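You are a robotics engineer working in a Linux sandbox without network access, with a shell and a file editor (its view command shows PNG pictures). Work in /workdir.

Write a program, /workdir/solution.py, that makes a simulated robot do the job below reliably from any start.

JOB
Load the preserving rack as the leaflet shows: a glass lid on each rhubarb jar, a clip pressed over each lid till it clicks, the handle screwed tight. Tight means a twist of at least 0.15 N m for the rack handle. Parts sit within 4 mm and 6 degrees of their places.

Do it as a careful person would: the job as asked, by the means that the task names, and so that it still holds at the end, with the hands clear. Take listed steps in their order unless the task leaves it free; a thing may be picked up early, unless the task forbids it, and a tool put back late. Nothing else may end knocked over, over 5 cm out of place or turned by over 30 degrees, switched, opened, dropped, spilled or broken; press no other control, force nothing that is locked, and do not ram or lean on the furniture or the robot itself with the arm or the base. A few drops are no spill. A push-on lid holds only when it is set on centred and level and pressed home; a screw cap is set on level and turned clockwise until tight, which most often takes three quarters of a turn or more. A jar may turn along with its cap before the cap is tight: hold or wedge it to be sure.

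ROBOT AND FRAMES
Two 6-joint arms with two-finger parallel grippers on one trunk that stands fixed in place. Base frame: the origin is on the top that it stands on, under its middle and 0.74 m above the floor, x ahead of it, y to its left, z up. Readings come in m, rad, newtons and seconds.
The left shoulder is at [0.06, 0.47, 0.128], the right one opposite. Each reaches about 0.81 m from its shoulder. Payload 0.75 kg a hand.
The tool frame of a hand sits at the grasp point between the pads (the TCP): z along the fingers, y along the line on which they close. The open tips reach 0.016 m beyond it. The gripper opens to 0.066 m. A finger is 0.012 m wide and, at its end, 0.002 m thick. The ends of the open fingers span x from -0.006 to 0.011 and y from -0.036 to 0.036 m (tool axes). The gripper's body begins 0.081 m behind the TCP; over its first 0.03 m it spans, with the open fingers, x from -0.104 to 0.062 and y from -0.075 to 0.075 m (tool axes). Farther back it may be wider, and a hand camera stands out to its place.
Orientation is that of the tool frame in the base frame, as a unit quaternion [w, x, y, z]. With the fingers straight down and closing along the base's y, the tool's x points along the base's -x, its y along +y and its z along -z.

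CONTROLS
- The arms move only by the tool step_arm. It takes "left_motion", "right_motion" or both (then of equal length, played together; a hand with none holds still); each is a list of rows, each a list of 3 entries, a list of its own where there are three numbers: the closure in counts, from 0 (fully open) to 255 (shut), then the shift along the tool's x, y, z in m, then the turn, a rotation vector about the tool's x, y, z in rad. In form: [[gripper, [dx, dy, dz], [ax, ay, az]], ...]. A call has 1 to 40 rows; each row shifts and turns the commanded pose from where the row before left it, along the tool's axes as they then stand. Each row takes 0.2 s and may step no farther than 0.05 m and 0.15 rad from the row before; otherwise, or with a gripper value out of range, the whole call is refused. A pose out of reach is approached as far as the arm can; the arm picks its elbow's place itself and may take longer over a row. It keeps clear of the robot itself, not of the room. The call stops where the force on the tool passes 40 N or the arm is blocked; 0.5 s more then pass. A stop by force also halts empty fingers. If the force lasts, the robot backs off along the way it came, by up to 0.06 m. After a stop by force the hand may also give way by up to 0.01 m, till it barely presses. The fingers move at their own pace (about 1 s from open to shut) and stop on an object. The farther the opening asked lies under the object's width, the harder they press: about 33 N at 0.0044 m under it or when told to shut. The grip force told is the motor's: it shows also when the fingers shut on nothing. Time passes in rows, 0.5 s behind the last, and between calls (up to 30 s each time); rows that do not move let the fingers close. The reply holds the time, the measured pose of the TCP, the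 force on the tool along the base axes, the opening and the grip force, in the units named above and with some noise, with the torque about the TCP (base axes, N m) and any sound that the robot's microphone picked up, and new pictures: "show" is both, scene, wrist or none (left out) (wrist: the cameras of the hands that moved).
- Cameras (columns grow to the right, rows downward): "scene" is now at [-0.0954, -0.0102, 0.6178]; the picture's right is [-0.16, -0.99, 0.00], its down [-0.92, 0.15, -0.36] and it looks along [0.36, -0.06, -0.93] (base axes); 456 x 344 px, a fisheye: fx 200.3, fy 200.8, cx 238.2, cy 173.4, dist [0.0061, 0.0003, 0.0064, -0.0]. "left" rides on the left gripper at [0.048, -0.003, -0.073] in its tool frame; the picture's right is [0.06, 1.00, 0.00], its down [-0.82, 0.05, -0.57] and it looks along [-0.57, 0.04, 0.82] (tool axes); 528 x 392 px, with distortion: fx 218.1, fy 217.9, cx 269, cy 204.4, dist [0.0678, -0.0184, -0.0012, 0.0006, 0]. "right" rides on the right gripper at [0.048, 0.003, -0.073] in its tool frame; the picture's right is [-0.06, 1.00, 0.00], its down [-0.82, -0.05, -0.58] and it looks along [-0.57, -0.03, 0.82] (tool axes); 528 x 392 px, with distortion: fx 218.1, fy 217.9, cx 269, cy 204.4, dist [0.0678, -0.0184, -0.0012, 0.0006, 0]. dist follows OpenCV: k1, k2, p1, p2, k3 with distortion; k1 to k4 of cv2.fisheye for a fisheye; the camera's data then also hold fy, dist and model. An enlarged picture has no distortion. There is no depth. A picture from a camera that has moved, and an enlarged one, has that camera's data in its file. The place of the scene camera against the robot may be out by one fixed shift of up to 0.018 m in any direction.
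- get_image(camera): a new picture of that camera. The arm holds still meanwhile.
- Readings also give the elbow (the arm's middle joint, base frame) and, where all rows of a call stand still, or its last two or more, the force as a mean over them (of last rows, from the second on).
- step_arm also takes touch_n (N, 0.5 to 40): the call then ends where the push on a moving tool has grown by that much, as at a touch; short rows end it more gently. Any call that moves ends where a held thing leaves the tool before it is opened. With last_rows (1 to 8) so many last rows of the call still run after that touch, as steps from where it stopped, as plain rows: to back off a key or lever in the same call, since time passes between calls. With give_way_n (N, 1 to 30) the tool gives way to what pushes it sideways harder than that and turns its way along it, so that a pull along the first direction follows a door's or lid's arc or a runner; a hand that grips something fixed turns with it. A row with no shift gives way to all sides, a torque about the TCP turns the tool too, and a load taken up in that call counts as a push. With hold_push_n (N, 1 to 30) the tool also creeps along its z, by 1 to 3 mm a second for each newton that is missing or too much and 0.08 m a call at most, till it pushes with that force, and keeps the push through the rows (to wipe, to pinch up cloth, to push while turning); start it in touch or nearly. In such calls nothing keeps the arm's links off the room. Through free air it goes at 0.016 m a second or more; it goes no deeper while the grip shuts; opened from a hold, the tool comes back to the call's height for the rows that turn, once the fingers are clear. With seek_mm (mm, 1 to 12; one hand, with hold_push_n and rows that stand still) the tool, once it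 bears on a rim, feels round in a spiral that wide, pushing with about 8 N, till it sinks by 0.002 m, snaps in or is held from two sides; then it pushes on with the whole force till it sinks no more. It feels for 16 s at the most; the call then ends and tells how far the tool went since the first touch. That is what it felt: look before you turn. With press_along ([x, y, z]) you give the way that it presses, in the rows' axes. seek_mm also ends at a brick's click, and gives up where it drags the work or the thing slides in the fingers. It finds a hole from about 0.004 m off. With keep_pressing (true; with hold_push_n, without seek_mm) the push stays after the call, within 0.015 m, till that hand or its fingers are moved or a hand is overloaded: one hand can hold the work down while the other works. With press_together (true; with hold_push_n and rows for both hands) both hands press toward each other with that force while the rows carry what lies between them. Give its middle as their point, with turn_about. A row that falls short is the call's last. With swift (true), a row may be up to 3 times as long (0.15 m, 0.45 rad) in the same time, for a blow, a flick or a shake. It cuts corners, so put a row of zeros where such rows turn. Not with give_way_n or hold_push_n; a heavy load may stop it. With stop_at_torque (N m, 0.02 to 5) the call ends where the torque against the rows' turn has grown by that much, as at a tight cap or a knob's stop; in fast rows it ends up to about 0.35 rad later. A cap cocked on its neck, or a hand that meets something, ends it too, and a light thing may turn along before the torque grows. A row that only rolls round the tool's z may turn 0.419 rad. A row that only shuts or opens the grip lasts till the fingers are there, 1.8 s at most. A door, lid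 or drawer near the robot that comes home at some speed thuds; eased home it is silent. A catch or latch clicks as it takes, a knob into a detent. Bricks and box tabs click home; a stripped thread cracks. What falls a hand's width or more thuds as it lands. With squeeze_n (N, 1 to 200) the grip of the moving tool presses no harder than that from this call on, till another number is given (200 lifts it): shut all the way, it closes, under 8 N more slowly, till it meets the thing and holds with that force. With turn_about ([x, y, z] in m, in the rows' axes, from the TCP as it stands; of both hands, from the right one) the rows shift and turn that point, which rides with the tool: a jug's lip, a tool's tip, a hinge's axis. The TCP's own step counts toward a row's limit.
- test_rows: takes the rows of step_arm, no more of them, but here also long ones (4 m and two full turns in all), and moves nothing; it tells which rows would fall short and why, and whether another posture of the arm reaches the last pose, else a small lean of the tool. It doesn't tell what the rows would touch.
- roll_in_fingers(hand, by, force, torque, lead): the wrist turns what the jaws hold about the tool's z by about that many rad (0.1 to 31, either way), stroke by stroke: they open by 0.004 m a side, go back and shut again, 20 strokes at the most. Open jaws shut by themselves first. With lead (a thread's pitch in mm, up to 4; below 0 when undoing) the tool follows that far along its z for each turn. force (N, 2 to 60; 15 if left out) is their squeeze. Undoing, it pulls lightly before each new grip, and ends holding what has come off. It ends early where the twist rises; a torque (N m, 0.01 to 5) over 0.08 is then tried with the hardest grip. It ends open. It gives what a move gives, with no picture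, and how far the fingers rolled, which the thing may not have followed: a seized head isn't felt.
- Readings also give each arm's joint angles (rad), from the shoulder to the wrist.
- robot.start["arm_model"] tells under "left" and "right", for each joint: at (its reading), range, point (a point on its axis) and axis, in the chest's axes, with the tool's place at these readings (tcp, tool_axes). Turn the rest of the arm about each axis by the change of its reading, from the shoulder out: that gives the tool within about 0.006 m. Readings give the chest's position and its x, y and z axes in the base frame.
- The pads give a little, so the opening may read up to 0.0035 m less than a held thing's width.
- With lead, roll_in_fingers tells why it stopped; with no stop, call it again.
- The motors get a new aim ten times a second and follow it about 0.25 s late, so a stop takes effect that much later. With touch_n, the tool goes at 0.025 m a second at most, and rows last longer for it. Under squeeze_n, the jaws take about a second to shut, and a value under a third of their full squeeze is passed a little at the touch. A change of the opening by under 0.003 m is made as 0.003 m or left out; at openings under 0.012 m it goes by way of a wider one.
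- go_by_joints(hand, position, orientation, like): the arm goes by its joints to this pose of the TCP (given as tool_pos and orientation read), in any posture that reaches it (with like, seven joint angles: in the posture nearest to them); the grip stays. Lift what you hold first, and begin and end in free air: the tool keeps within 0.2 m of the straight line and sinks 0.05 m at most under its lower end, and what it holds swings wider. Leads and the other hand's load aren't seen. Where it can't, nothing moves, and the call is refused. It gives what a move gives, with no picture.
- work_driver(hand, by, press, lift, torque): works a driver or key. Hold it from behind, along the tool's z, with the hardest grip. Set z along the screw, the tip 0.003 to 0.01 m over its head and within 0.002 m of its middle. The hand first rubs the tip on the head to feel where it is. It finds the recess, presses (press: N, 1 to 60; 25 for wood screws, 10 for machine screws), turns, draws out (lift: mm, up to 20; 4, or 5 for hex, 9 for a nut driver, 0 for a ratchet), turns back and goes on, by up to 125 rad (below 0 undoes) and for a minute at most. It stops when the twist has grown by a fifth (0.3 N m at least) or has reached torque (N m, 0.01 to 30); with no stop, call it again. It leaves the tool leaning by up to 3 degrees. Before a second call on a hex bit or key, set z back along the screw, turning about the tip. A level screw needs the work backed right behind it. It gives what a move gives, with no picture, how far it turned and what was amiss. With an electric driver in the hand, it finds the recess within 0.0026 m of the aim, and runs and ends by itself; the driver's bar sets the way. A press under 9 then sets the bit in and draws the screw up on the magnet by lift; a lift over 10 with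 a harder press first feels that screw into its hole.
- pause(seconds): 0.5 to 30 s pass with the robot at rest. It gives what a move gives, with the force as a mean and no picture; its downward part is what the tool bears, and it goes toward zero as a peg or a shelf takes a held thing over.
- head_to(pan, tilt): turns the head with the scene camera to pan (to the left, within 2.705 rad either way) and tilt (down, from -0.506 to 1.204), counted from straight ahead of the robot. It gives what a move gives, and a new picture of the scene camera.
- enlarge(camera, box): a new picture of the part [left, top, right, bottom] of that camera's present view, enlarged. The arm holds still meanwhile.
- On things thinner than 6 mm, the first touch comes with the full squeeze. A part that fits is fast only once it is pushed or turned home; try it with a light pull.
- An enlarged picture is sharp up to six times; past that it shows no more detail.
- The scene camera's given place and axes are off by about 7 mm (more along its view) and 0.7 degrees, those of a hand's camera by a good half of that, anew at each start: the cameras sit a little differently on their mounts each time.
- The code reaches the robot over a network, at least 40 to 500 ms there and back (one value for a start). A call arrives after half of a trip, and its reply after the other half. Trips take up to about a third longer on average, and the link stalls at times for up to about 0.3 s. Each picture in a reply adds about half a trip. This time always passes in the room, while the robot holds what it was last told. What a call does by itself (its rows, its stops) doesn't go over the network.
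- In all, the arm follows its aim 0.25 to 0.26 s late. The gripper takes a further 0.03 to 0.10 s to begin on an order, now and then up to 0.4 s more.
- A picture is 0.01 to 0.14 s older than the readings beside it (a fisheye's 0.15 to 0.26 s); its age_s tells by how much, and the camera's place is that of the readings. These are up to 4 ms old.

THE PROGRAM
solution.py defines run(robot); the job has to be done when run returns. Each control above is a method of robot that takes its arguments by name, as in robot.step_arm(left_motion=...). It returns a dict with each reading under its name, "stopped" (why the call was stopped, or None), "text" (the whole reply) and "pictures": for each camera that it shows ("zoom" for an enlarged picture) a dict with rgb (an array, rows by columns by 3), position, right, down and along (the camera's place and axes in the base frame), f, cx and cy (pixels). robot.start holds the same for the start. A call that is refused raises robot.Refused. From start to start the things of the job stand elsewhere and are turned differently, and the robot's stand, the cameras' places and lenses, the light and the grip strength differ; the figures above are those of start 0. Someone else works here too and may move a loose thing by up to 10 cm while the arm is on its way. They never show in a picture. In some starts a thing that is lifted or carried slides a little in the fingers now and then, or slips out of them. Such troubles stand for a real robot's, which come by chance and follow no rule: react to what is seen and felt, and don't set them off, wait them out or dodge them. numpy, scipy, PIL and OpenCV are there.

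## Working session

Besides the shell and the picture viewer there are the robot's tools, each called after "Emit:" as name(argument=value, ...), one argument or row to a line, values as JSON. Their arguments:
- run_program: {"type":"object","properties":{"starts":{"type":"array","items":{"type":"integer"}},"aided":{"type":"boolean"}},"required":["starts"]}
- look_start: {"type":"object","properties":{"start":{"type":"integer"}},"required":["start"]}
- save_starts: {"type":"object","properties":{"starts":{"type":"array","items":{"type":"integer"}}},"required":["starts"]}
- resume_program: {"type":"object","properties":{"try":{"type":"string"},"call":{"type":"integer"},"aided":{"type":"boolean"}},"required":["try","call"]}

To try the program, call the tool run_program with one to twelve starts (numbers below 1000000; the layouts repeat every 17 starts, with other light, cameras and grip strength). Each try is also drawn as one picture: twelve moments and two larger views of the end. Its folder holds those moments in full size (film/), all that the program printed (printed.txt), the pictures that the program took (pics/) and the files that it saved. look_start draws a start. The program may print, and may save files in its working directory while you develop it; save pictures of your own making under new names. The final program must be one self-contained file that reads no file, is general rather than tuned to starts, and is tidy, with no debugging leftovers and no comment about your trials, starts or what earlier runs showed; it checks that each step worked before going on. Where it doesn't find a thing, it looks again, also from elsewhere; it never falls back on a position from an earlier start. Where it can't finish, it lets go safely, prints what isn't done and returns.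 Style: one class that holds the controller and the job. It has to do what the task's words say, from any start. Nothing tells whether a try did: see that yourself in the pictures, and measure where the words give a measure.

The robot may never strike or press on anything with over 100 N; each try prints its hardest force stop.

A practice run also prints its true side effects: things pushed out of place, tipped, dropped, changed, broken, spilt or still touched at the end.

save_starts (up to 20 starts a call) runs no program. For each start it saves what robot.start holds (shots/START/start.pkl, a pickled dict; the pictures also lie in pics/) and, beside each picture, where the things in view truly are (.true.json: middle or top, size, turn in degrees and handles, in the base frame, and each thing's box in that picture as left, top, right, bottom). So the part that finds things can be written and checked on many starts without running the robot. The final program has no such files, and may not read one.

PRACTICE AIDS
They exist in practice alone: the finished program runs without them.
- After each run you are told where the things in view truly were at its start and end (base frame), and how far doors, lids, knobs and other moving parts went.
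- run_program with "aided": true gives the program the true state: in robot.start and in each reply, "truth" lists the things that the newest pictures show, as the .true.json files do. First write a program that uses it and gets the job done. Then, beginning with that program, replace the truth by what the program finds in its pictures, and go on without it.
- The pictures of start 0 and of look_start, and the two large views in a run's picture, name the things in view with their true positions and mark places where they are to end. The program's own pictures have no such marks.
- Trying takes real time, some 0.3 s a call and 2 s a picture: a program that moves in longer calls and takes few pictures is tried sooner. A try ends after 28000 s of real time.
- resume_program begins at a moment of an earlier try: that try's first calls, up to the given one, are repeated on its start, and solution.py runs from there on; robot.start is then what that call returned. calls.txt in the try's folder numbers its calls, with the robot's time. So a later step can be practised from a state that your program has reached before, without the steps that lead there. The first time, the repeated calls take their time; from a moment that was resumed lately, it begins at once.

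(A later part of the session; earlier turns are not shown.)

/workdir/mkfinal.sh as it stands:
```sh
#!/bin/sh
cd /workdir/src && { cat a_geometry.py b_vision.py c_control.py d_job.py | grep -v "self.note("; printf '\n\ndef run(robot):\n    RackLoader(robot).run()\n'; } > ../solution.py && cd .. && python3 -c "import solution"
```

View /workdir/view/a.png

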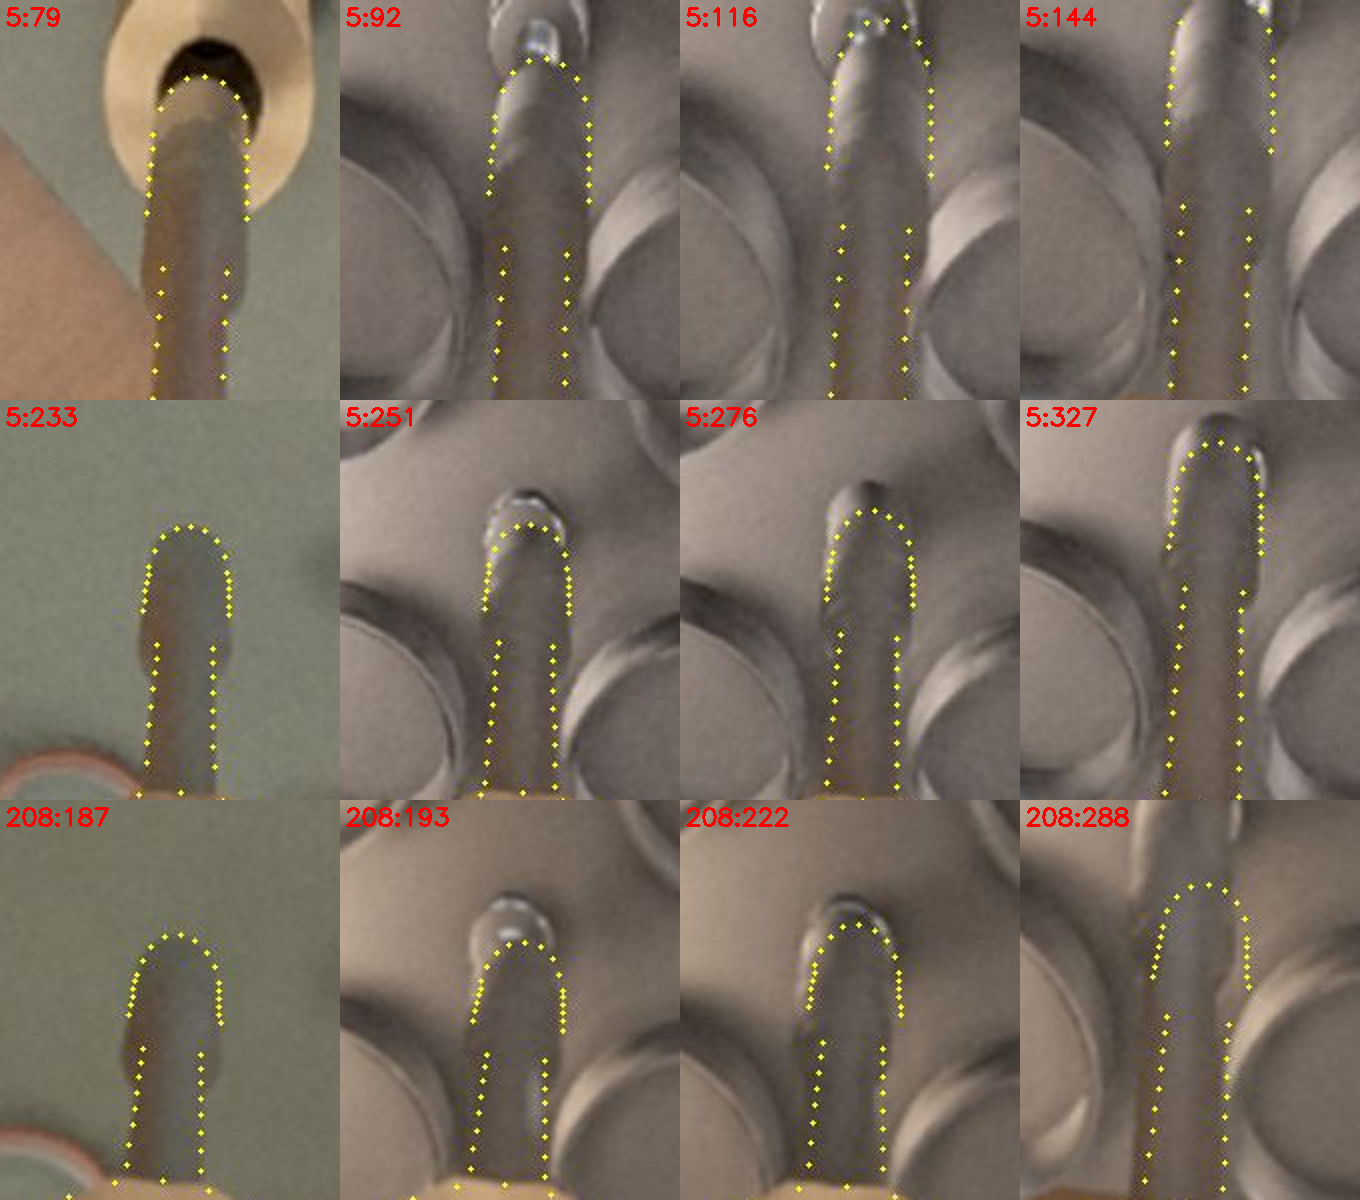

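```bash
cd /workdir; ./mkfinal.sh; cp solution.py dev/final_043.py; rm -rf dev/src_043; cp -r src dev/src_043; diff dev/final_041.py solution.py; md5sum solution.py; awk 'length>120' solution.py | wc -l
```

```text
985a986
>         handle = [HANDLE] if self.stud.tried else [HANDLE, HOLDER]
997c998
<             for (view, middle), kinds in product(unsearched, ([JAR], [LID], [CLIP], [HANDLE, HOLDER])):
---
>             for (view, middle), kinds in product(unsearched, ([JAR], [LID], [CLIP], handle)):
1306a1308,1314
>     def regrasp_handle(self):
>         """Stands the handle on a near place and takes it from above: a leaning hand's camera misses its foot."""
>         arm, handle = self.left, self.left.held
>         spots = self.free_spots(handle) or self.vacated
>         self.put_down(arm, min(spots, key=lambda spot: norm(spot - SHOULDER["left"])))
>         self.pick(arm, handle)
> 
1323a1332,1333
>             if of_kind is HANDLE and tilt_of(-arm.held.grasp[1]) > 0.5:
>                 self.regrasp_handle()
1541c1551
<         """Gets ready to repeat a step.  The handle would not stand on the table, so it stays in the hand."""
---
>         """Gets ready to repeat a step.  The handle topples easily, so it stays in the hand."""
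4eb8ce20ea9c4d18f8f5cda5b96fa3f9  solution.py
0
```

Emit:
run_program(
  starts=[212,213,214,215,216,217,218,219,220,221,222,223],
)

```text
start 212: the program ran to its end; ended at 1002 s after 527 calls; force stops 0; side effects: none; picture: runs/043_start212/film.png
truly, at the start (base frame, m): preserving rack middle [0.354, 0.12, 0.014], turned 24.0 degrees; rhubarb jar middle [0.166, -0.11, 0.047], turned 59.0 degrees; glass lid middle [0.615, 0.142, 0.018], turned 45.0 degrees; rhubarb jar middle [0.245, -0.047, 0.047], turned 27.0 degrees; glass lid middle [0.673, 0.214, 0.018], turned 45.0 degrees; rhubarb jar middle [0.234, -0.206, 0.047], turned 72.0 degrees; glass lid middle [0.548, 0.21, 0.018], turned 45.0 degrees; rhubarb jar middle [0.316, -0.132, 0.047], turned 39.0 degrees; glass lid middle [0.606, 0.281, 0.018], turned 45.0 degrees; spring clip middle [0.768, 0.265, 0.029], turned 49.0 degrees; spring clip middle [0.724, 0.309, 0.029], turned 40.0 degrees; spring clip middle [0.68, 0.353, 0.029], turned 47.0 degrees; spring clip middle [0.637, 0.397, 0.029], turned 42.0 degrees; rack handle middle [0.065, -0.153, 0.08], turned 47.0 degrees; preserving rack leaflet middle [0.215, 0.273, 0.137], turned 63.0 degrees; lid board middle [0.626, 0.273, 0.005], turned 45.0 degrees
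truly, at the end (base frame, m): preserving rack middle [0.354, 0.12, 0.014], turned 24.0 degrees; rhubarb jar middle [0.295, 0.143, 0.045], turned 97.0 degrees; glass lid middle [0.295, 0.143, 0.085], turned 29.0 degrees; rhubarb jar middle [0.377, 0.179, 0.045], turned 58.0 degrees; glass lid middle [0.378, 0.178, 0.085], turned -14.0 degrees; rhubarb jar middle [0.331, 0.059, 0.045], turned 94.0 degrees; glass lid middle [0.331, 0.059, 0.085], turned 7.0 degrees; rhubarb jar middle [0.414, 0.095, 0.045], turned 68.0 degrees; glass lid middle [0.431, 0.198, 0.018], turned 80.0 degrees; spring clip middle [0.768, 0.266, 0.029], turned 49.0 degrees; spring clip middle [0.724, 0.31, 0.029], turned 40.0 degrees; spring clip middle [0.681, 0.354, 0.029], turned 47.0 degrees; spring clip middle [0.637, 0.398, 0.029], turned 42.0 degrees; rack handle middle [0.065, -0.153, 0.08], turned 47.0 degrees; preserving rack leaflet middle [0.205, 0.272, 0.137], turned 65.0 degrees; lid board middle [0.627, 0.273, 0.005], turned 45.0 degrees
truly, parts that move: citrus press lever turns from 80 (shut) to 0 (open) degrees: 80 at the start, 80 to 80 on the way, 80 at the end
At 391 s: the lid slipped out of the fingers.
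At 498 s: the lid slipped out of the fingers.
At 683 s: no lid is in sight.
At 763 s: no lid is in sight.
At 849 s: no lid is in sight.
At 934 s: no lid is in sight.
Not done: lid 4, clip 1, clip 2, clip 3, clip 4, setting the handle on, tightening the handle.

start 213: the program ran to its end; ended at 1117 s after 721 calls; force stops 0; side effects: none; picture: runs/043_start213/film.png
truly, at the start (base frame, m): preserving rack middle [0.329, 0.122, 0.014], turned 47.0 degrees; rhubarb jar middle [0.165, -0.109, 0.047], turned 50.0 degrees; glass lid middle [0.586, 0.14, 0.018], turned 44.0 degrees; rhubarb jar middle [0.254, -0.06, 0.047], turned 18.0 degrees; glass lid middle [0.645, 0.212, 0.018], turned 44.0 degrees; rhubarb jar middle [0.216, -0.215, 0.047], turned 63.0 degrees; glass lid middle [0.52, 0.209, 0.018], turned 44.0 degrees; rhubarb jar middle [0.309, -0.156, 0.047], turned 30.0 degrees; glass lid middle [0.579, 0.28, 0.018], turned 44.0 degrees; spring clip middle [0.74, 0.261, 0.029], turned 48.0 degrees; spring clip middle [0.697, 0.306, 0.029], turned 39.0 degrees; spring clip middle [0.654, 0.351, 0.029], turned 46.0 degrees; spring clip middle [0.611, 0.395, 0.029], turned 41.0 degrees; rack handle middle [0.059, -0.135, 0.08], turned 38.0 degrees; preserving rack leaflet middle [0.219, 0.297, 0.136], turned 57.0 degrees; lid board middle [0.599, 0.271, 0.005], turned 44.0 degrees
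truly, at the end (base frame, m): preserving rack middle [0.33, 0.122, 0.014], turned 47.0 degrees; rhubarb jar middle [0.394, 0.125, 0.045], turned 77.0 degrees; glass lid middle [0.327, 0.186, 0.085], turned 33.0 degrees; rhubarb jar middle [0.327, 0.185, 0.045], turned 37.0 degrees; glass lid middle [0.394, 0.126, 0.085], turned 22.0 degrees; rhubarb jar middle [0.333, 0.058, 0.045], turned 72.0 degrees; glass lid middle [0.267, 0.119, 0.085], turned 18.0 degrees; rhubarb jar middle [0.267, 0.119, 0.045], turned 53.0 degrees; glass lid middle [0.333, 0.059, 0.085], turned 2.0 degrees; spring clip middle [0.394, 0.125, 0.088], turned 47.0 degrees; spring clip middle [0.327, 0.185, 0.088], turned 46.0 degrees; spring clip middle [0.333, 0.058, 0.088], turned 46.0 degrees; spring clip middle [0.267, 0.119, 0.088], turned 47.0 degrees; rack handle middle [0.33, 0.122, 0.086], turned 96.0 degrees; preserving rack leaflet middle [0.229, 0.295, 0.133], turned 46.0 degrees; citrus press lever middle [0.631, 0.786, 0.386], turned to 80.0 degrees (shut 80.0, open 0.0)
truly, parts that move: citrus press lever turns from 80 (shut) to 0 (open) degrees: 80 at the start, 80 to 80 on the way, 80 at the end
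The rack is loaded and its handle is tight.

start 214: the program ran to its end; ended at 1161 s after 738 calls; force stops 0; side effects: none; picture: runs/043_start214/film.png
truly, at the start (base frame, m): preserving rack middle [0.363, 0.127, 0.014], turned 30.0 degrees; rhubarb jar middle [0.162, -0.117, 0.047], turned 54.0 degrees; glass lid middle [0.605, 0.162, 0.018], turned 44.0 degrees; rhubarb jar middle [0.246, -0.061, 0.047], turned 22.0 degrees; glass lid middle [0.664, 0.234, 0.018], turned 44.0 degrees; rhubarb jar middle [0.22, -0.219, 0.047], turned 67.0 degrees; glass lid middle [0.538, 0.23, 0.018], turned 44.0 degrees; rhubarb jar middle [0.308, -0.153, 0.047], turned 34.0 degrees; glass lid middle [0.597, 0.301, 0.018], turned 44.0 degrees; spring clip middle [0.758, 0.284, 0.029], turned 48.0 degrees; spring clip middle [0.715, 0.329, 0.029], turned 39.0 degrees; spring clip middle [0.671, 0.373, 0.029], turned 46.0 degrees; spring clip middle [0.628, 0.417, 0.029], turned 41.0 degrees; rack handle middle [0.057, -0.151, 0.08], turned 42.0 degrees; preserving rack leaflet middle [0.264, 0.341, 0.133], turned 44.0 degrees; jar board middle [0.192, -0.15, 0.025], turned 42.0 degrees
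truly, at the end (base frame, m): preserving rack middle [0.363, 0.127, 0.014], turned 30.0 degrees; rhubarb jar middle [0.425, 0.111, 0.045], turned 80.0 degrees; glass lid middle [0.38, 0.19, 0.085], turned 32.0 degrees; rhubarb jar middle [0.38, 0.189, 0.045], turned 49.0 degrees; glass lid middle [0.425, 0.111, 0.085], turned 19.0 degrees; rhubarb jar middle [0.347, 0.066, 0.045], turned 106.0 degrees; glass lid middle [0.3, 0.143, 0.085], turned 15.0 degrees; rhubarb jar middle [0.301, 0.143, 0.045], turned 67.0 degrees; glass lid middle [0.347, 0.065, 0.085], turned 5.0 degrees; spring clip middle [0.425, 0.111, 0.088], turned 28.0 degrees; spring clip middle [0.38, 0.189, 0.088], turned 31.0 degrees; spring clip middle [0.301, 0.143, 0.088], turned 31.0 degrees; spring clip middle [0.347, 0.066, 0.088], turned 32.0 degrees; rack handle middle [0.363, 0.127, 0.086], turned 77.0 degrees; preserving rack leaflet middle [0.267, 0.337, 0.133], turned 41.0 degrees; citrus press lever middle [0.631, 0.786, 0.386], turned to 80.0 degrees (shut 80.0, open 0.0)
truly, parts that move: citrus press lever turns from 80 (shut) to 0 (open) degrees: 80 at the start, 80 to 80 on the way, 80 at the end
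The rack is loaded and its handle is tight.

start 215: the simulator could not run this start; take another

start 216: the program ran to its end; ended at 1219 s after 803 calls; force stops 0; side effects: none; picture: runs/043_start216/film.png
truly, at the start (base frame, m): preserving rack middle [0.36, 0.105, 0.014], turned 48.0 degrees; rhubarb jar middle [0.172, -0.12, 0.047], turned 55.0 degrees; glass lid middle [0.609, 0.127, 0.018], turned 47.0 degrees; rhubarb jar middle [0.256, -0.064, 0.047], turned 23.0 degrees; glass lid middle [0.665, 0.201, 0.018], turned 47.0 degrees; rhubarb jar middle [0.232, -0.222, 0.047], turned 68.0 degrees; glass lid middle [0.54, 0.192, 0.018], turned 47.0 degrees; rhubarb jar middle [0.32, -0.155, 0.047], turned 35.0 degrees; glass lid middle [0.595, 0.266, 0.018], turned 47.0 degrees; spring clip middle [0.757, 0.255, 0.029], turned 51.0 degrees; spring clip middle [0.712, 0.298, 0.029], turned 42.0 degrees; spring clip middle [0.667, 0.34, 0.029], turned 49.0 degrees; spring clip middle [0.622, 0.383, 0.029], turned 44.0 degrees; rack handle middle [0.068, -0.155, 0.08], turned 43.0 degrees; preserving rack leaflet middle [0.191, 0.243, 0.133], turned 42.0 degrees; jar board middle [0.203, -0.153, 0.025], turned 43.0 degrees
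truly, at the end (base frame, m): preserving rack middle [0.359, 0.105, 0.014], turned 47.0 degrees; rhubarb jar middle [0.423, 0.108, 0.045], turned 82.0 degrees; glass lid middle [0.358, 0.169, 0.085], turned 35.0 degrees; rhubarb jar middle [0.357, 0.169, 0.045], turned 50.0 degrees; glass lid middle [0.422, 0.108, 0.085], turned 14.0 degrees; rhubarb jar middle [0.362, 0.043, 0.045], turned 98.0 degrees; glass lid middle [0.296, 0.104, 0.085], turned 15.0 degrees; rhubarb jar middle [0.296, 0.104, 0.045], turned 53.0 degrees; glass lid middle [0.363, 0.042, 0.085], turned 17.0 degrees; spring clip middle [0.423, 0.108, 0.088], turned 47.0 degrees; spring clip middle [0.357, 0.169, 0.088], turned 45.0 degrees; spring clip middle [0.362, 0.043, 0.088], turned 47.0 degrees; spring clip middle [0.296, 0.104, 0.088], turned 46.0 degrees; rack handle middle [0.359, 0.105, 0.086], turned 95.0 degrees; preserving rack leaflet middle [0.192, 0.242, 0.133], turned 46.0 degrees; citrus press lever middle [0.631, 0.786, 0.386], turned to 80.0 degrees (shut 80.0, open 0.0)
truly, parts that move: citrus press lever turns from 80 (shut) to 0 (open) degrees: 80 at the start, 80 to 80 on the way, 80 at the end
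The rack is loaded and its handle is tight.

start 217: the program ran to its end; ended at 1124 s after 810 calls; force stops 0; side effects: none; picture: runs/043_start217/film.png
truly, at the start (base frame, m): preserving rack middle [0.345, 0.104, 0.014], turned 36.0 degrees; rhubarb jar middle [0.158, -0.107, 0.047], turned 60.0 degrees; glass lid middle [0.582, 0.166, 0.018], turned 45.0 degrees; rhubarb jar middle [0.236, -0.042, 0.047], turned 28.0 degrees; glass lid middle [0.64, 0.238, 0.018], turned 45.0 degrees; rhubarb jar middle [0.227, -0.202, 0.047], turned 73.0 degrees; glass lid middle [0.515, 0.233, 0.018], turned 45.0 degrees; rhubarb jar middle [0.308, -0.126, 0.047], turned 40.0 degrees; glass lid middle [0.572, 0.305, 0.018], turned 45.0 degrees; spring clip middle [0.734, 0.29, 0.029], turned 49.0 degrees; spring clip middle [0.69, 0.334, 0.029], turned 40.0 degrees; spring clip middle [0.646, 0.377, 0.029], turned 47.0 degrees; spring clip middle [0.602, 0.421, 0.029], turned 42.0 degrees; rack handle middle [0.058, -0.151, 0.08], turned 48.0 degrees; preserving rack leaflet middle [0.137, 0.247, 0.133], turned 39.0 degrees; lid board middle [0.592, 0.297, 0.005], turned 45.0 degrees
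truly, at the end (base frame, m): preserving rack middle [0.341, 0.105, 0.014], turned 34.0 degrees; rhubarb jar middle [0.405, 0.093, 0.045], turned 86.0 degrees; glass lid middle [0.356, 0.167, 0.085], turned 23.0 degrees; rhubarb jar middle [0.355, 0.167, 0.045], turned 56.0 degrees; glass lid middle [0.405, 0.093, 0.085], turned 9.0 degrees; rhubarb jar middle [0.328, 0.044, 0.045], turned 86.0 degrees; glass lid middle [0.28, 0.117, 0.085], turned 12.0 degrees; rhubarb jar middle [0.28, 0.117, 0.045], turned 60.0 degrees; glass lid middle [0.328, 0.045, 0.085], turned 2.0 degrees; spring clip middle [0.405, 0.093, 0.088], turned 30.0 degrees; spring clip middle [0.355, 0.167, 0.088], turned 34.0 degrees; spring clip middle [0.28, 0.117, 0.088], turned 34.0 degrees; spring clip middle [0.328, 0.044, 0.088], turned 32.0 degrees; rack handle middle [0.341, 0.105, 0.086], turned 87.0 degrees; preserving rack leaflet middle [0.132, 0.251, 0.133], turned 23.0 degrees; lid board middle [0.592, 0.297, 0.005], turned 45.0 degrees
truly, parts that move: citrus press lever turns from 80 (shut) to 0 (open) degrees: 80 at the start, 80 to 80 on the way, 80 at the end
The rack is loaded and its handle is tight.

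start 218: the program ran to its end; ended at 1096 s after 770 calls; force stops 0; side effects: none; picture: runs/043_start218/film.png
truly, at the start (base frame, m): preserving rack middle [0.368, 0.128, 0.014], turned 59.0 degrees; rhubarb jar middle [0.164, -0.117, 0.047], turned 61.0 degrees; glass lid middle [0.604, 0.135, 0.018], turned 46.0 degrees; rhubarb jar middle [0.241, -0.051, 0.047], turned 29.0 degrees; glass lid middle [0.661, 0.208, 0.018], turned 46.0 degrees; rhubarb jar middle [0.234, -0.211, 0.047], turned 74.0 degrees; glass lid middle [0.536, 0.201, 0.018], turned 46.0 degrees; rhubarb jar middle [0.314, -0.134, 0.047], turned 41.0 degrees; glass lid middle [0.593, 0.274, 0.018], turned 46.0 degrees; spring clip middle [0.754, 0.261, 0.029], turned 50.0 degrees; spring clip middle [0.71, 0.305, 0.029], turned 41.0 degrees; spring clip middle [0.665, 0.348, 0.029], turned 48.0 degrees; spring clip middle [0.62, 0.391, 0.029], turned 43.0 degrees; rack handle middle [0.064, -0.163, 0.08], turned 49.0 degrees; preserving rack leaflet middle [0.275, 0.359, 0.133], turned 43.0 degrees; lid board middle [0.613, 0.266, 0.005], turned 46.0 degrees
truly, at the end (base frame, m): preserving rack middle [0.362, 0.128, 0.014], turned 55.0 degrees; rhubarb jar middle [0.424, 0.139, 0.045], turned 97.0 degrees; glass lid middle [0.351, 0.189, 0.085], turned 32.0 degrees; rhubarb jar middle [0.351, 0.19, 0.045], turned 54.0 degrees; glass lid middle [0.424, 0.14, 0.085], turned 21.0 degrees; rhubarb jar middle [0.372, 0.066, 0.045], turned 100.0 degrees; glass lid middle [0.299, 0.116, 0.085], turned 13.0 degrees; rhubarb jar middle [0.3, 0.117, 0.045], turned 75.0 degrees; glass lid middle [0.372, 0.067, 0.085], turned 11.0 degrees; spring clip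 middle [0.424, 0.139, 0.088], turned 54.0 degrees; spring clip middle [0.351, 0.19, 0.088], turned 54.0 degrees; spring clip middle [0.372, 0.066, 0.088], turned 55.0 degrees; spring clip middle [0.3, 0.117, 0.088], turned 54.0 degrees; rack handle middle [0.362, 0.128, 0.086], turned 96.0 degrees; preserving rack leaflet middle [0.271, 0.361, 0.133], turned 45.0 degrees; citrus press lever middle [0.631, 0.786, 0.386], turned to 80.0 degrees (shut 80.0, open 0.0)
truly, parts that move: citrus press lever turns from 80 (shut) to 0 (open) degrees: 80 at the start, 80 to 80 on the way, 80 at the end
The rack is loaded and its handle is tight.

start 219: the simulator could not run this start; take another

start 220: the simulator could not run this start; take another

start 221: the simulator could not run this start; take another

start 222: the simulator could not run this start; take another

start 223: the program ran to its end; ended at 1244 s after 814 calls; force stops 0; side effects: none; picture: runs/043_start223/film.png
truly, at the start (base frame, m): preserving rack middle [0.349, 0.106, 0.014], turned 28.0 degrees; rhubarb jar middle [0.176, -0.117, 0.047], turned 57.0 degrees; glass lid middle [0.614, 0.136, 0.018], turned 51.0 degrees; rhubarb jar middle [0.257, -0.057, 0.047], turned 25.0 degrees; glass lid middle [0.665, 0.214, 0.018], turned 51.0 degrees; rhubarb jar middle [0.24, -0.216, 0.047], turned 70.0 degrees; glass lid middle [0.541, 0.196, 0.018], turned 51.0 degrees; rhubarb jar middle [0.324, -0.146, 0.047], turned 37.0 degrees; glass lid middle [0.591, 0.273, 0.018], turned 51.0 degrees; spring clip middle [0.753, 0.275, 0.029], turned 55.0 degrees; spring clip middle [0.705, 0.314, 0.029], turned 46.0 degrees; spring clip middle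 [0.657, 0.353, 0.029], turned 53.0 degrees; spring clip middle [0.608, 0.392, 0.029], turned 48.0 degrees; rack handle middle [0.073, -0.156, 0.08], turned 45.0 degrees; preserving rack leaflet middle [0.225, 0.246, 0.147], turned 58.0 degrees; lid board middle [0.612, 0.267, 0.005], turned 51.0 degrees
truly, at the end (base frame, m): preserving rack middle [0.347, 0.107, 0.014], turned 26.0 degrees; rhubarb jar middle [0.408, 0.086, 0.045], turned 87.0 degrees; glass lid middle [0.37, 0.167, 0.085], turned 39.0 degrees; rhubarb jar middle [0.369, 0.167, 0.045], turned 44.0 degrees; glass lid middle [0.409, 0.087, 0.085], turned 20.0 degrees; rhubarb jar middle [0.328, 0.047, 0.045], turned 91.0 degrees; glass lid middle [0.286, 0.127, 0.085], turned 20.0 degrees; rhubarb jar middle [0.286, 0.127, 0.045], turned 57.0 degrees; glass lid middle [0.328, 0.048, 0.085], turned 8.0 degrees; spring clip middle [0.408, 0.086, 0.088], turned 28.0 degrees; spring clip middle [0.369, 0.167, 0.088], turned 27.0 degrees; spring clip middle [0.286, 0.127, 0.088], turned 27.0 degrees; spring clip middle [0.328, 0.047, 0.088], turned 27.0 degrees; rack handle middle [0.347, 0.107, 0.086], turned 81.0 degrees; preserving rack leaflet middle [0.204, 0.25, 0.133], turned 47.0 degrees; citrus press lever middle [0.631, 0.786, 0.386], turned to 80.0 degrees (shut 80.0, open 0.0)
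truly, parts that move: citrus press lever turns from 80 (shut) to 0 (open) degrees: 80 at the start, 80 to 80 on the way, 80 at the end
The rack is loaded and its handle is tight.
```

```bash
cd /workdir; ls runs/043_start212/pics | grep png | tail -70 | tr '\n' ' '; ls runs/043_start212/film; grep -n "left the tool\|slip" runs/043_start212/calls.txt | head
```

```text
379_left.png 387_left.png 389_left.png 396_left.png 404_left.png 406_left.png 408_left.png 422_left.png 424_left.png 436_left.png 438_left.png 444_left.png 446_left.png 451_left.png 459_left.png 462_scene.png 463_scene.png 464_zoom.png 465_zoom.png 466_zoom.png 467_zoom.png 468_zoom.png 469_zoom.png 470_zoom.png 471_zoom.png 472_zoom.png 474_left.png 478_left.png 481_right.png 484_left.png 485_left.png 487_left.png 491_scene.png 492_scene.png 493_zoom.png 494_zoom.png 495_zoom.png 496_zoom.png 497_zoom.png 498_zoom.png 499_zoom.png 500_zoom.png 501_zoom.png 503_left.png 507_left.png 510_right.png 513_left.png 514_left.png 516_left.png 519_scene.png 520_scene.png 521_zoom.png 522_zoom.png 523_zoom.png 524_zoom.png 525_zoom.png 526_zoom.png 527_zoom.png 528_zoom.png 529_zoom.png 531_left.png 535_left.png 538_right.png 541_left.png 542_left.png 544_left.png 547_scene.png 548_scene.png 567_scene.png 568_scene.png 00_0s.png
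01_33s.png
02_109s.png
03_176s.png
04_279s.png
05_387s.png
06_538s.png
07_690s.png
08_771s.png
09_858s.png
10_1000s.png
11_1002s.png
```

View /workdir/runs/043_start212/film.png

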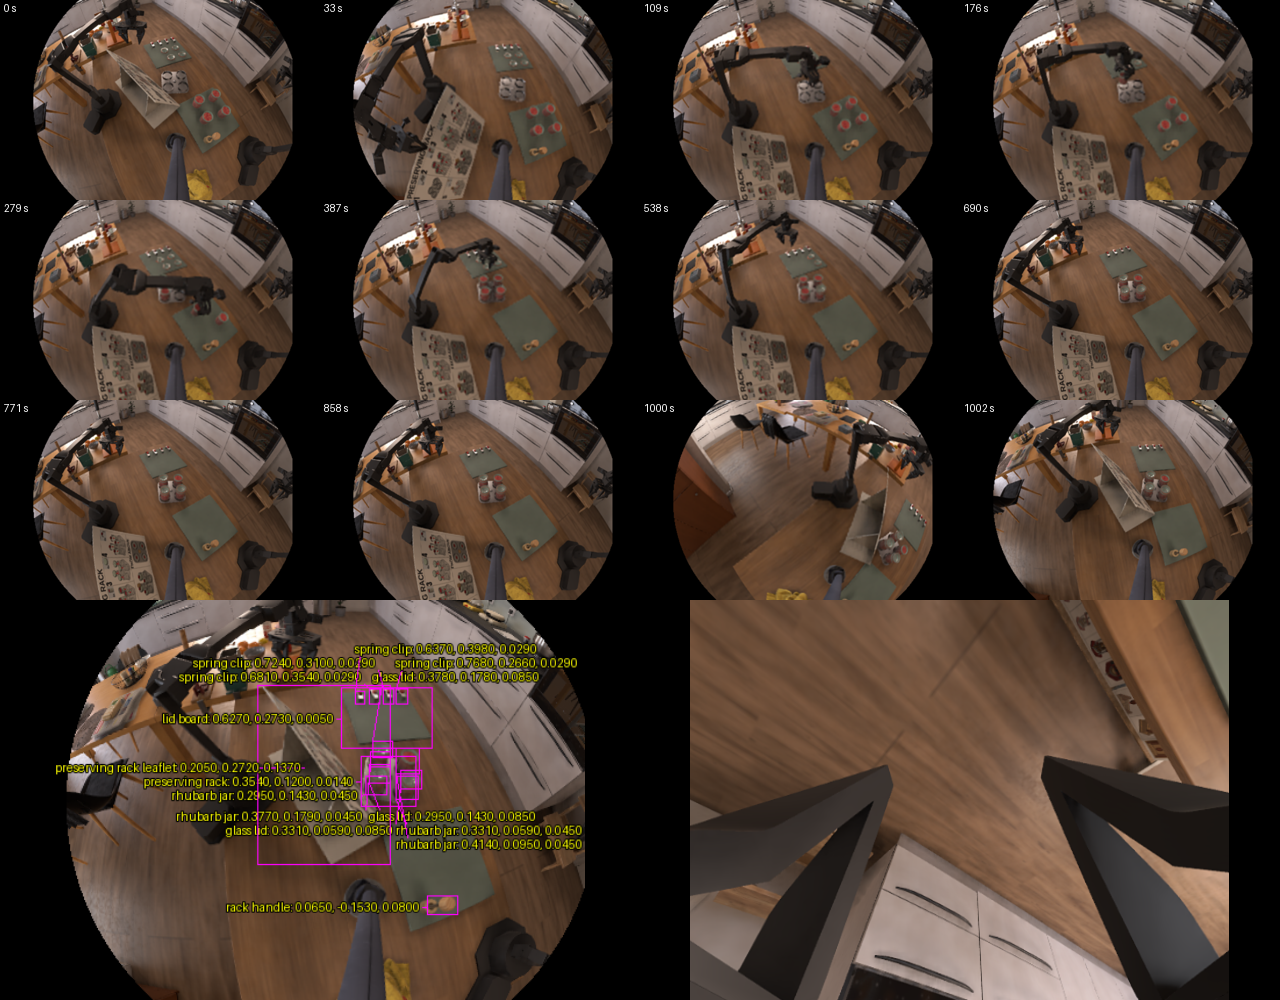

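```bash
cd /workdir; python3 - <<'E'
import cv2,numpy as np
D='runs/043_start212/pics/'
ims=[]
for n in ('474_left','478_left','481_right','484_left','468_zoom','469_zoom'):
    im=cv2.imread(D+n+'.png'); im=cv2.resize(im,(660,490),interpolation=cv2.INTER_CUBIC); im=(255*(im/255.)**.75).astype(np.uint8); cv2.putText(im,n,(5,25),0,.8,(0,0,255),2); ims.append(im)
cv2.imwrite('view/a.png',np.vstack([np.hstack(ims[i:i+2]) for i in (0,2,4)]))
E
sed -n 1,60p src/b_vision.py | head -0; grep -n "def lid_outline" -A22 src/b_vision.py; grep -n "def spot_tipped" -A45 src/b_vision.py; grep -n "def visible_edges" -A22 src/b_vision.py
```

```text
111:def lid_outline(eye):
112-    rubber = ring(0.028, 0.0085, RED)
113-    rubber[near_side(rubber, eye), 2] -= 0.0024
114-    return np.vstack([rubber, ring(0.0226, 0.0085, RED, way=-1), far_half(ring(0.0275, 0.018, weight=0.5), eye)])
115-
116-
117-CLIP_BLOCK = np.array([0, 0, 0.0336]), np.array([0.0097, 0.0067, 0.0064])
118-
119-
120-def clip_outline(eye):
121-    x, y, z = 0.0295, 0.0092, 0.0272
122-    front = y * np.sign(eye[1])
123-    steel = np.vstack([line for side in (-1, 1) for line in (
124-        segment([-x, side * y, z], [x, side * y, z], n=16), segment([side * x, -y, z], [side * x, y, z], n=6),
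125-        segment([side * x, front, 0.025], [side * x, front, 0.007], n=6, weight=0.5))])
126-    centre, half = CLIP_BLOCK
127-    return np.vstack([block_outline(centre, half, 0.0015, eye, RED),
128-                      steel[~behind_box(steel[:, :3], eye, centre, half + 0.001 * FLAT)]])
129-
130-
131-CUPS = np.array([[0.045, 0.045, 0], [-0.045, 0.045, 0], [-0.045, -0.045, 0], [0.045, -0.045, 0]])
132-CUP_FLOOR, CUP_RIM = 0.007, 0.027
133-
413:def spot_tipped(view, guesses, shifts, angles, spread, others=()):
414-    """Like `sightings`, for a part that need not be upright: each guess gives it a tip, which is then refined."""
415-    found = []
416-    for guess in guesses:
417-        for _, (part,) in sightings(view, [guess], shifts, angles, others, count=4):
418-            for _ in range(3):
419-                shift, spin, quality = track(view, visible_edges(view.eye, [part], others), part.p, spread, axes=part.R)
420-                part = copied(part, part.p, shift, spin)
421-            found.append((quality, part))
422-    return found
423-
424-
425-def spot_leaflet(view, middle, shifts, angles):
426-    """The likeliest pose of the leaflet, which may stand tipped back, with its quality."""
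427-    guesses = [SimpleNamespace(kind=LEAFLET, p=middle * FLAT + 0.015 * UP, R=turn([tip, 0, 0])) for tip in (0, -0.17)]
428-    return best_of(spot_tipped(view, guesses, shifts, angles, [0.02] * 3 + [0.07, 0.03, 0.05]))
429-
430-
431-def spot_fallen_jar(view, middle, others):
432-    """Likely poses of a jar that lies on its side or leans on something, each with its quality."""
433-    guesses = [SimpleNamespace(kind=FALLEN_JAR, p=middle + 0.033 * UP, R=turn([tip, 0, 0]))
434-               for tip in (0.4, 1.0, np.pi / 2)]
435-    found = spot_tipped(view, guesses, grid(0.16, 0.006), np.radians(np.arange(0, 360, 15)),
436-                        [0.004] * 3 + [0.12, 0.12, 0.02], others)
437-    return [(quality, jar) for quality, jar in found
438-            if all(norm((jar.p + jar.R[:, 2] * JAR.height / 2 - other.p)[:2]) > 0.04 for other in others)]
252:def visible_edges(eye, parts, others):
253-    """The edges of the parts that none of the others hides from the eye."""
254-    found = []
255-    for part in parts:
256-        edges = moved(part.kind.outline(part.R.T @ (eye - part.p)), part.p, part.R)
257-        for other in others:
258-            if other is not part and norm(np.cross(other.p - eye, unit(part.p - eye))) < 0.25:
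259-                points, from_eye = (edges[:, :3] - other.p) @ other.R, (eye - other.p) @ other.R
260-                for x, y, *cylinder in other.kind.solids:
261-                    edges[behind_cylinder(points - [x, y, 0], from_eye - [x, y, 0], *cylinder), WEIGHT] = 0
262-        found.append(edges[edges[:, WEIGHT] > 0])
263-    return np.vstack(found)
264-
265-
266-# ---------------------------------------------------------------- pictures
267-
268-def make_view(picture, by_hand=False):
269-    rgb = np.asarray(picture["rgb"])
270-    return SimpleNamespace(log=np.log(rgb.astype(np.float32) + 12), slopes={}, by_hand=by_hand,
271-                           eye=np.array(picture["position"], float),
272-                           axes=np.array([picture["right"], picture["down"], picture["along"]], float),
273-                           f=np.array([picture["f"], picture.get("fy", picture["f"])]),
274-                           centre=np.array([picture["cx"], picture["cy"]]), dist=picture.get("dist"),
```

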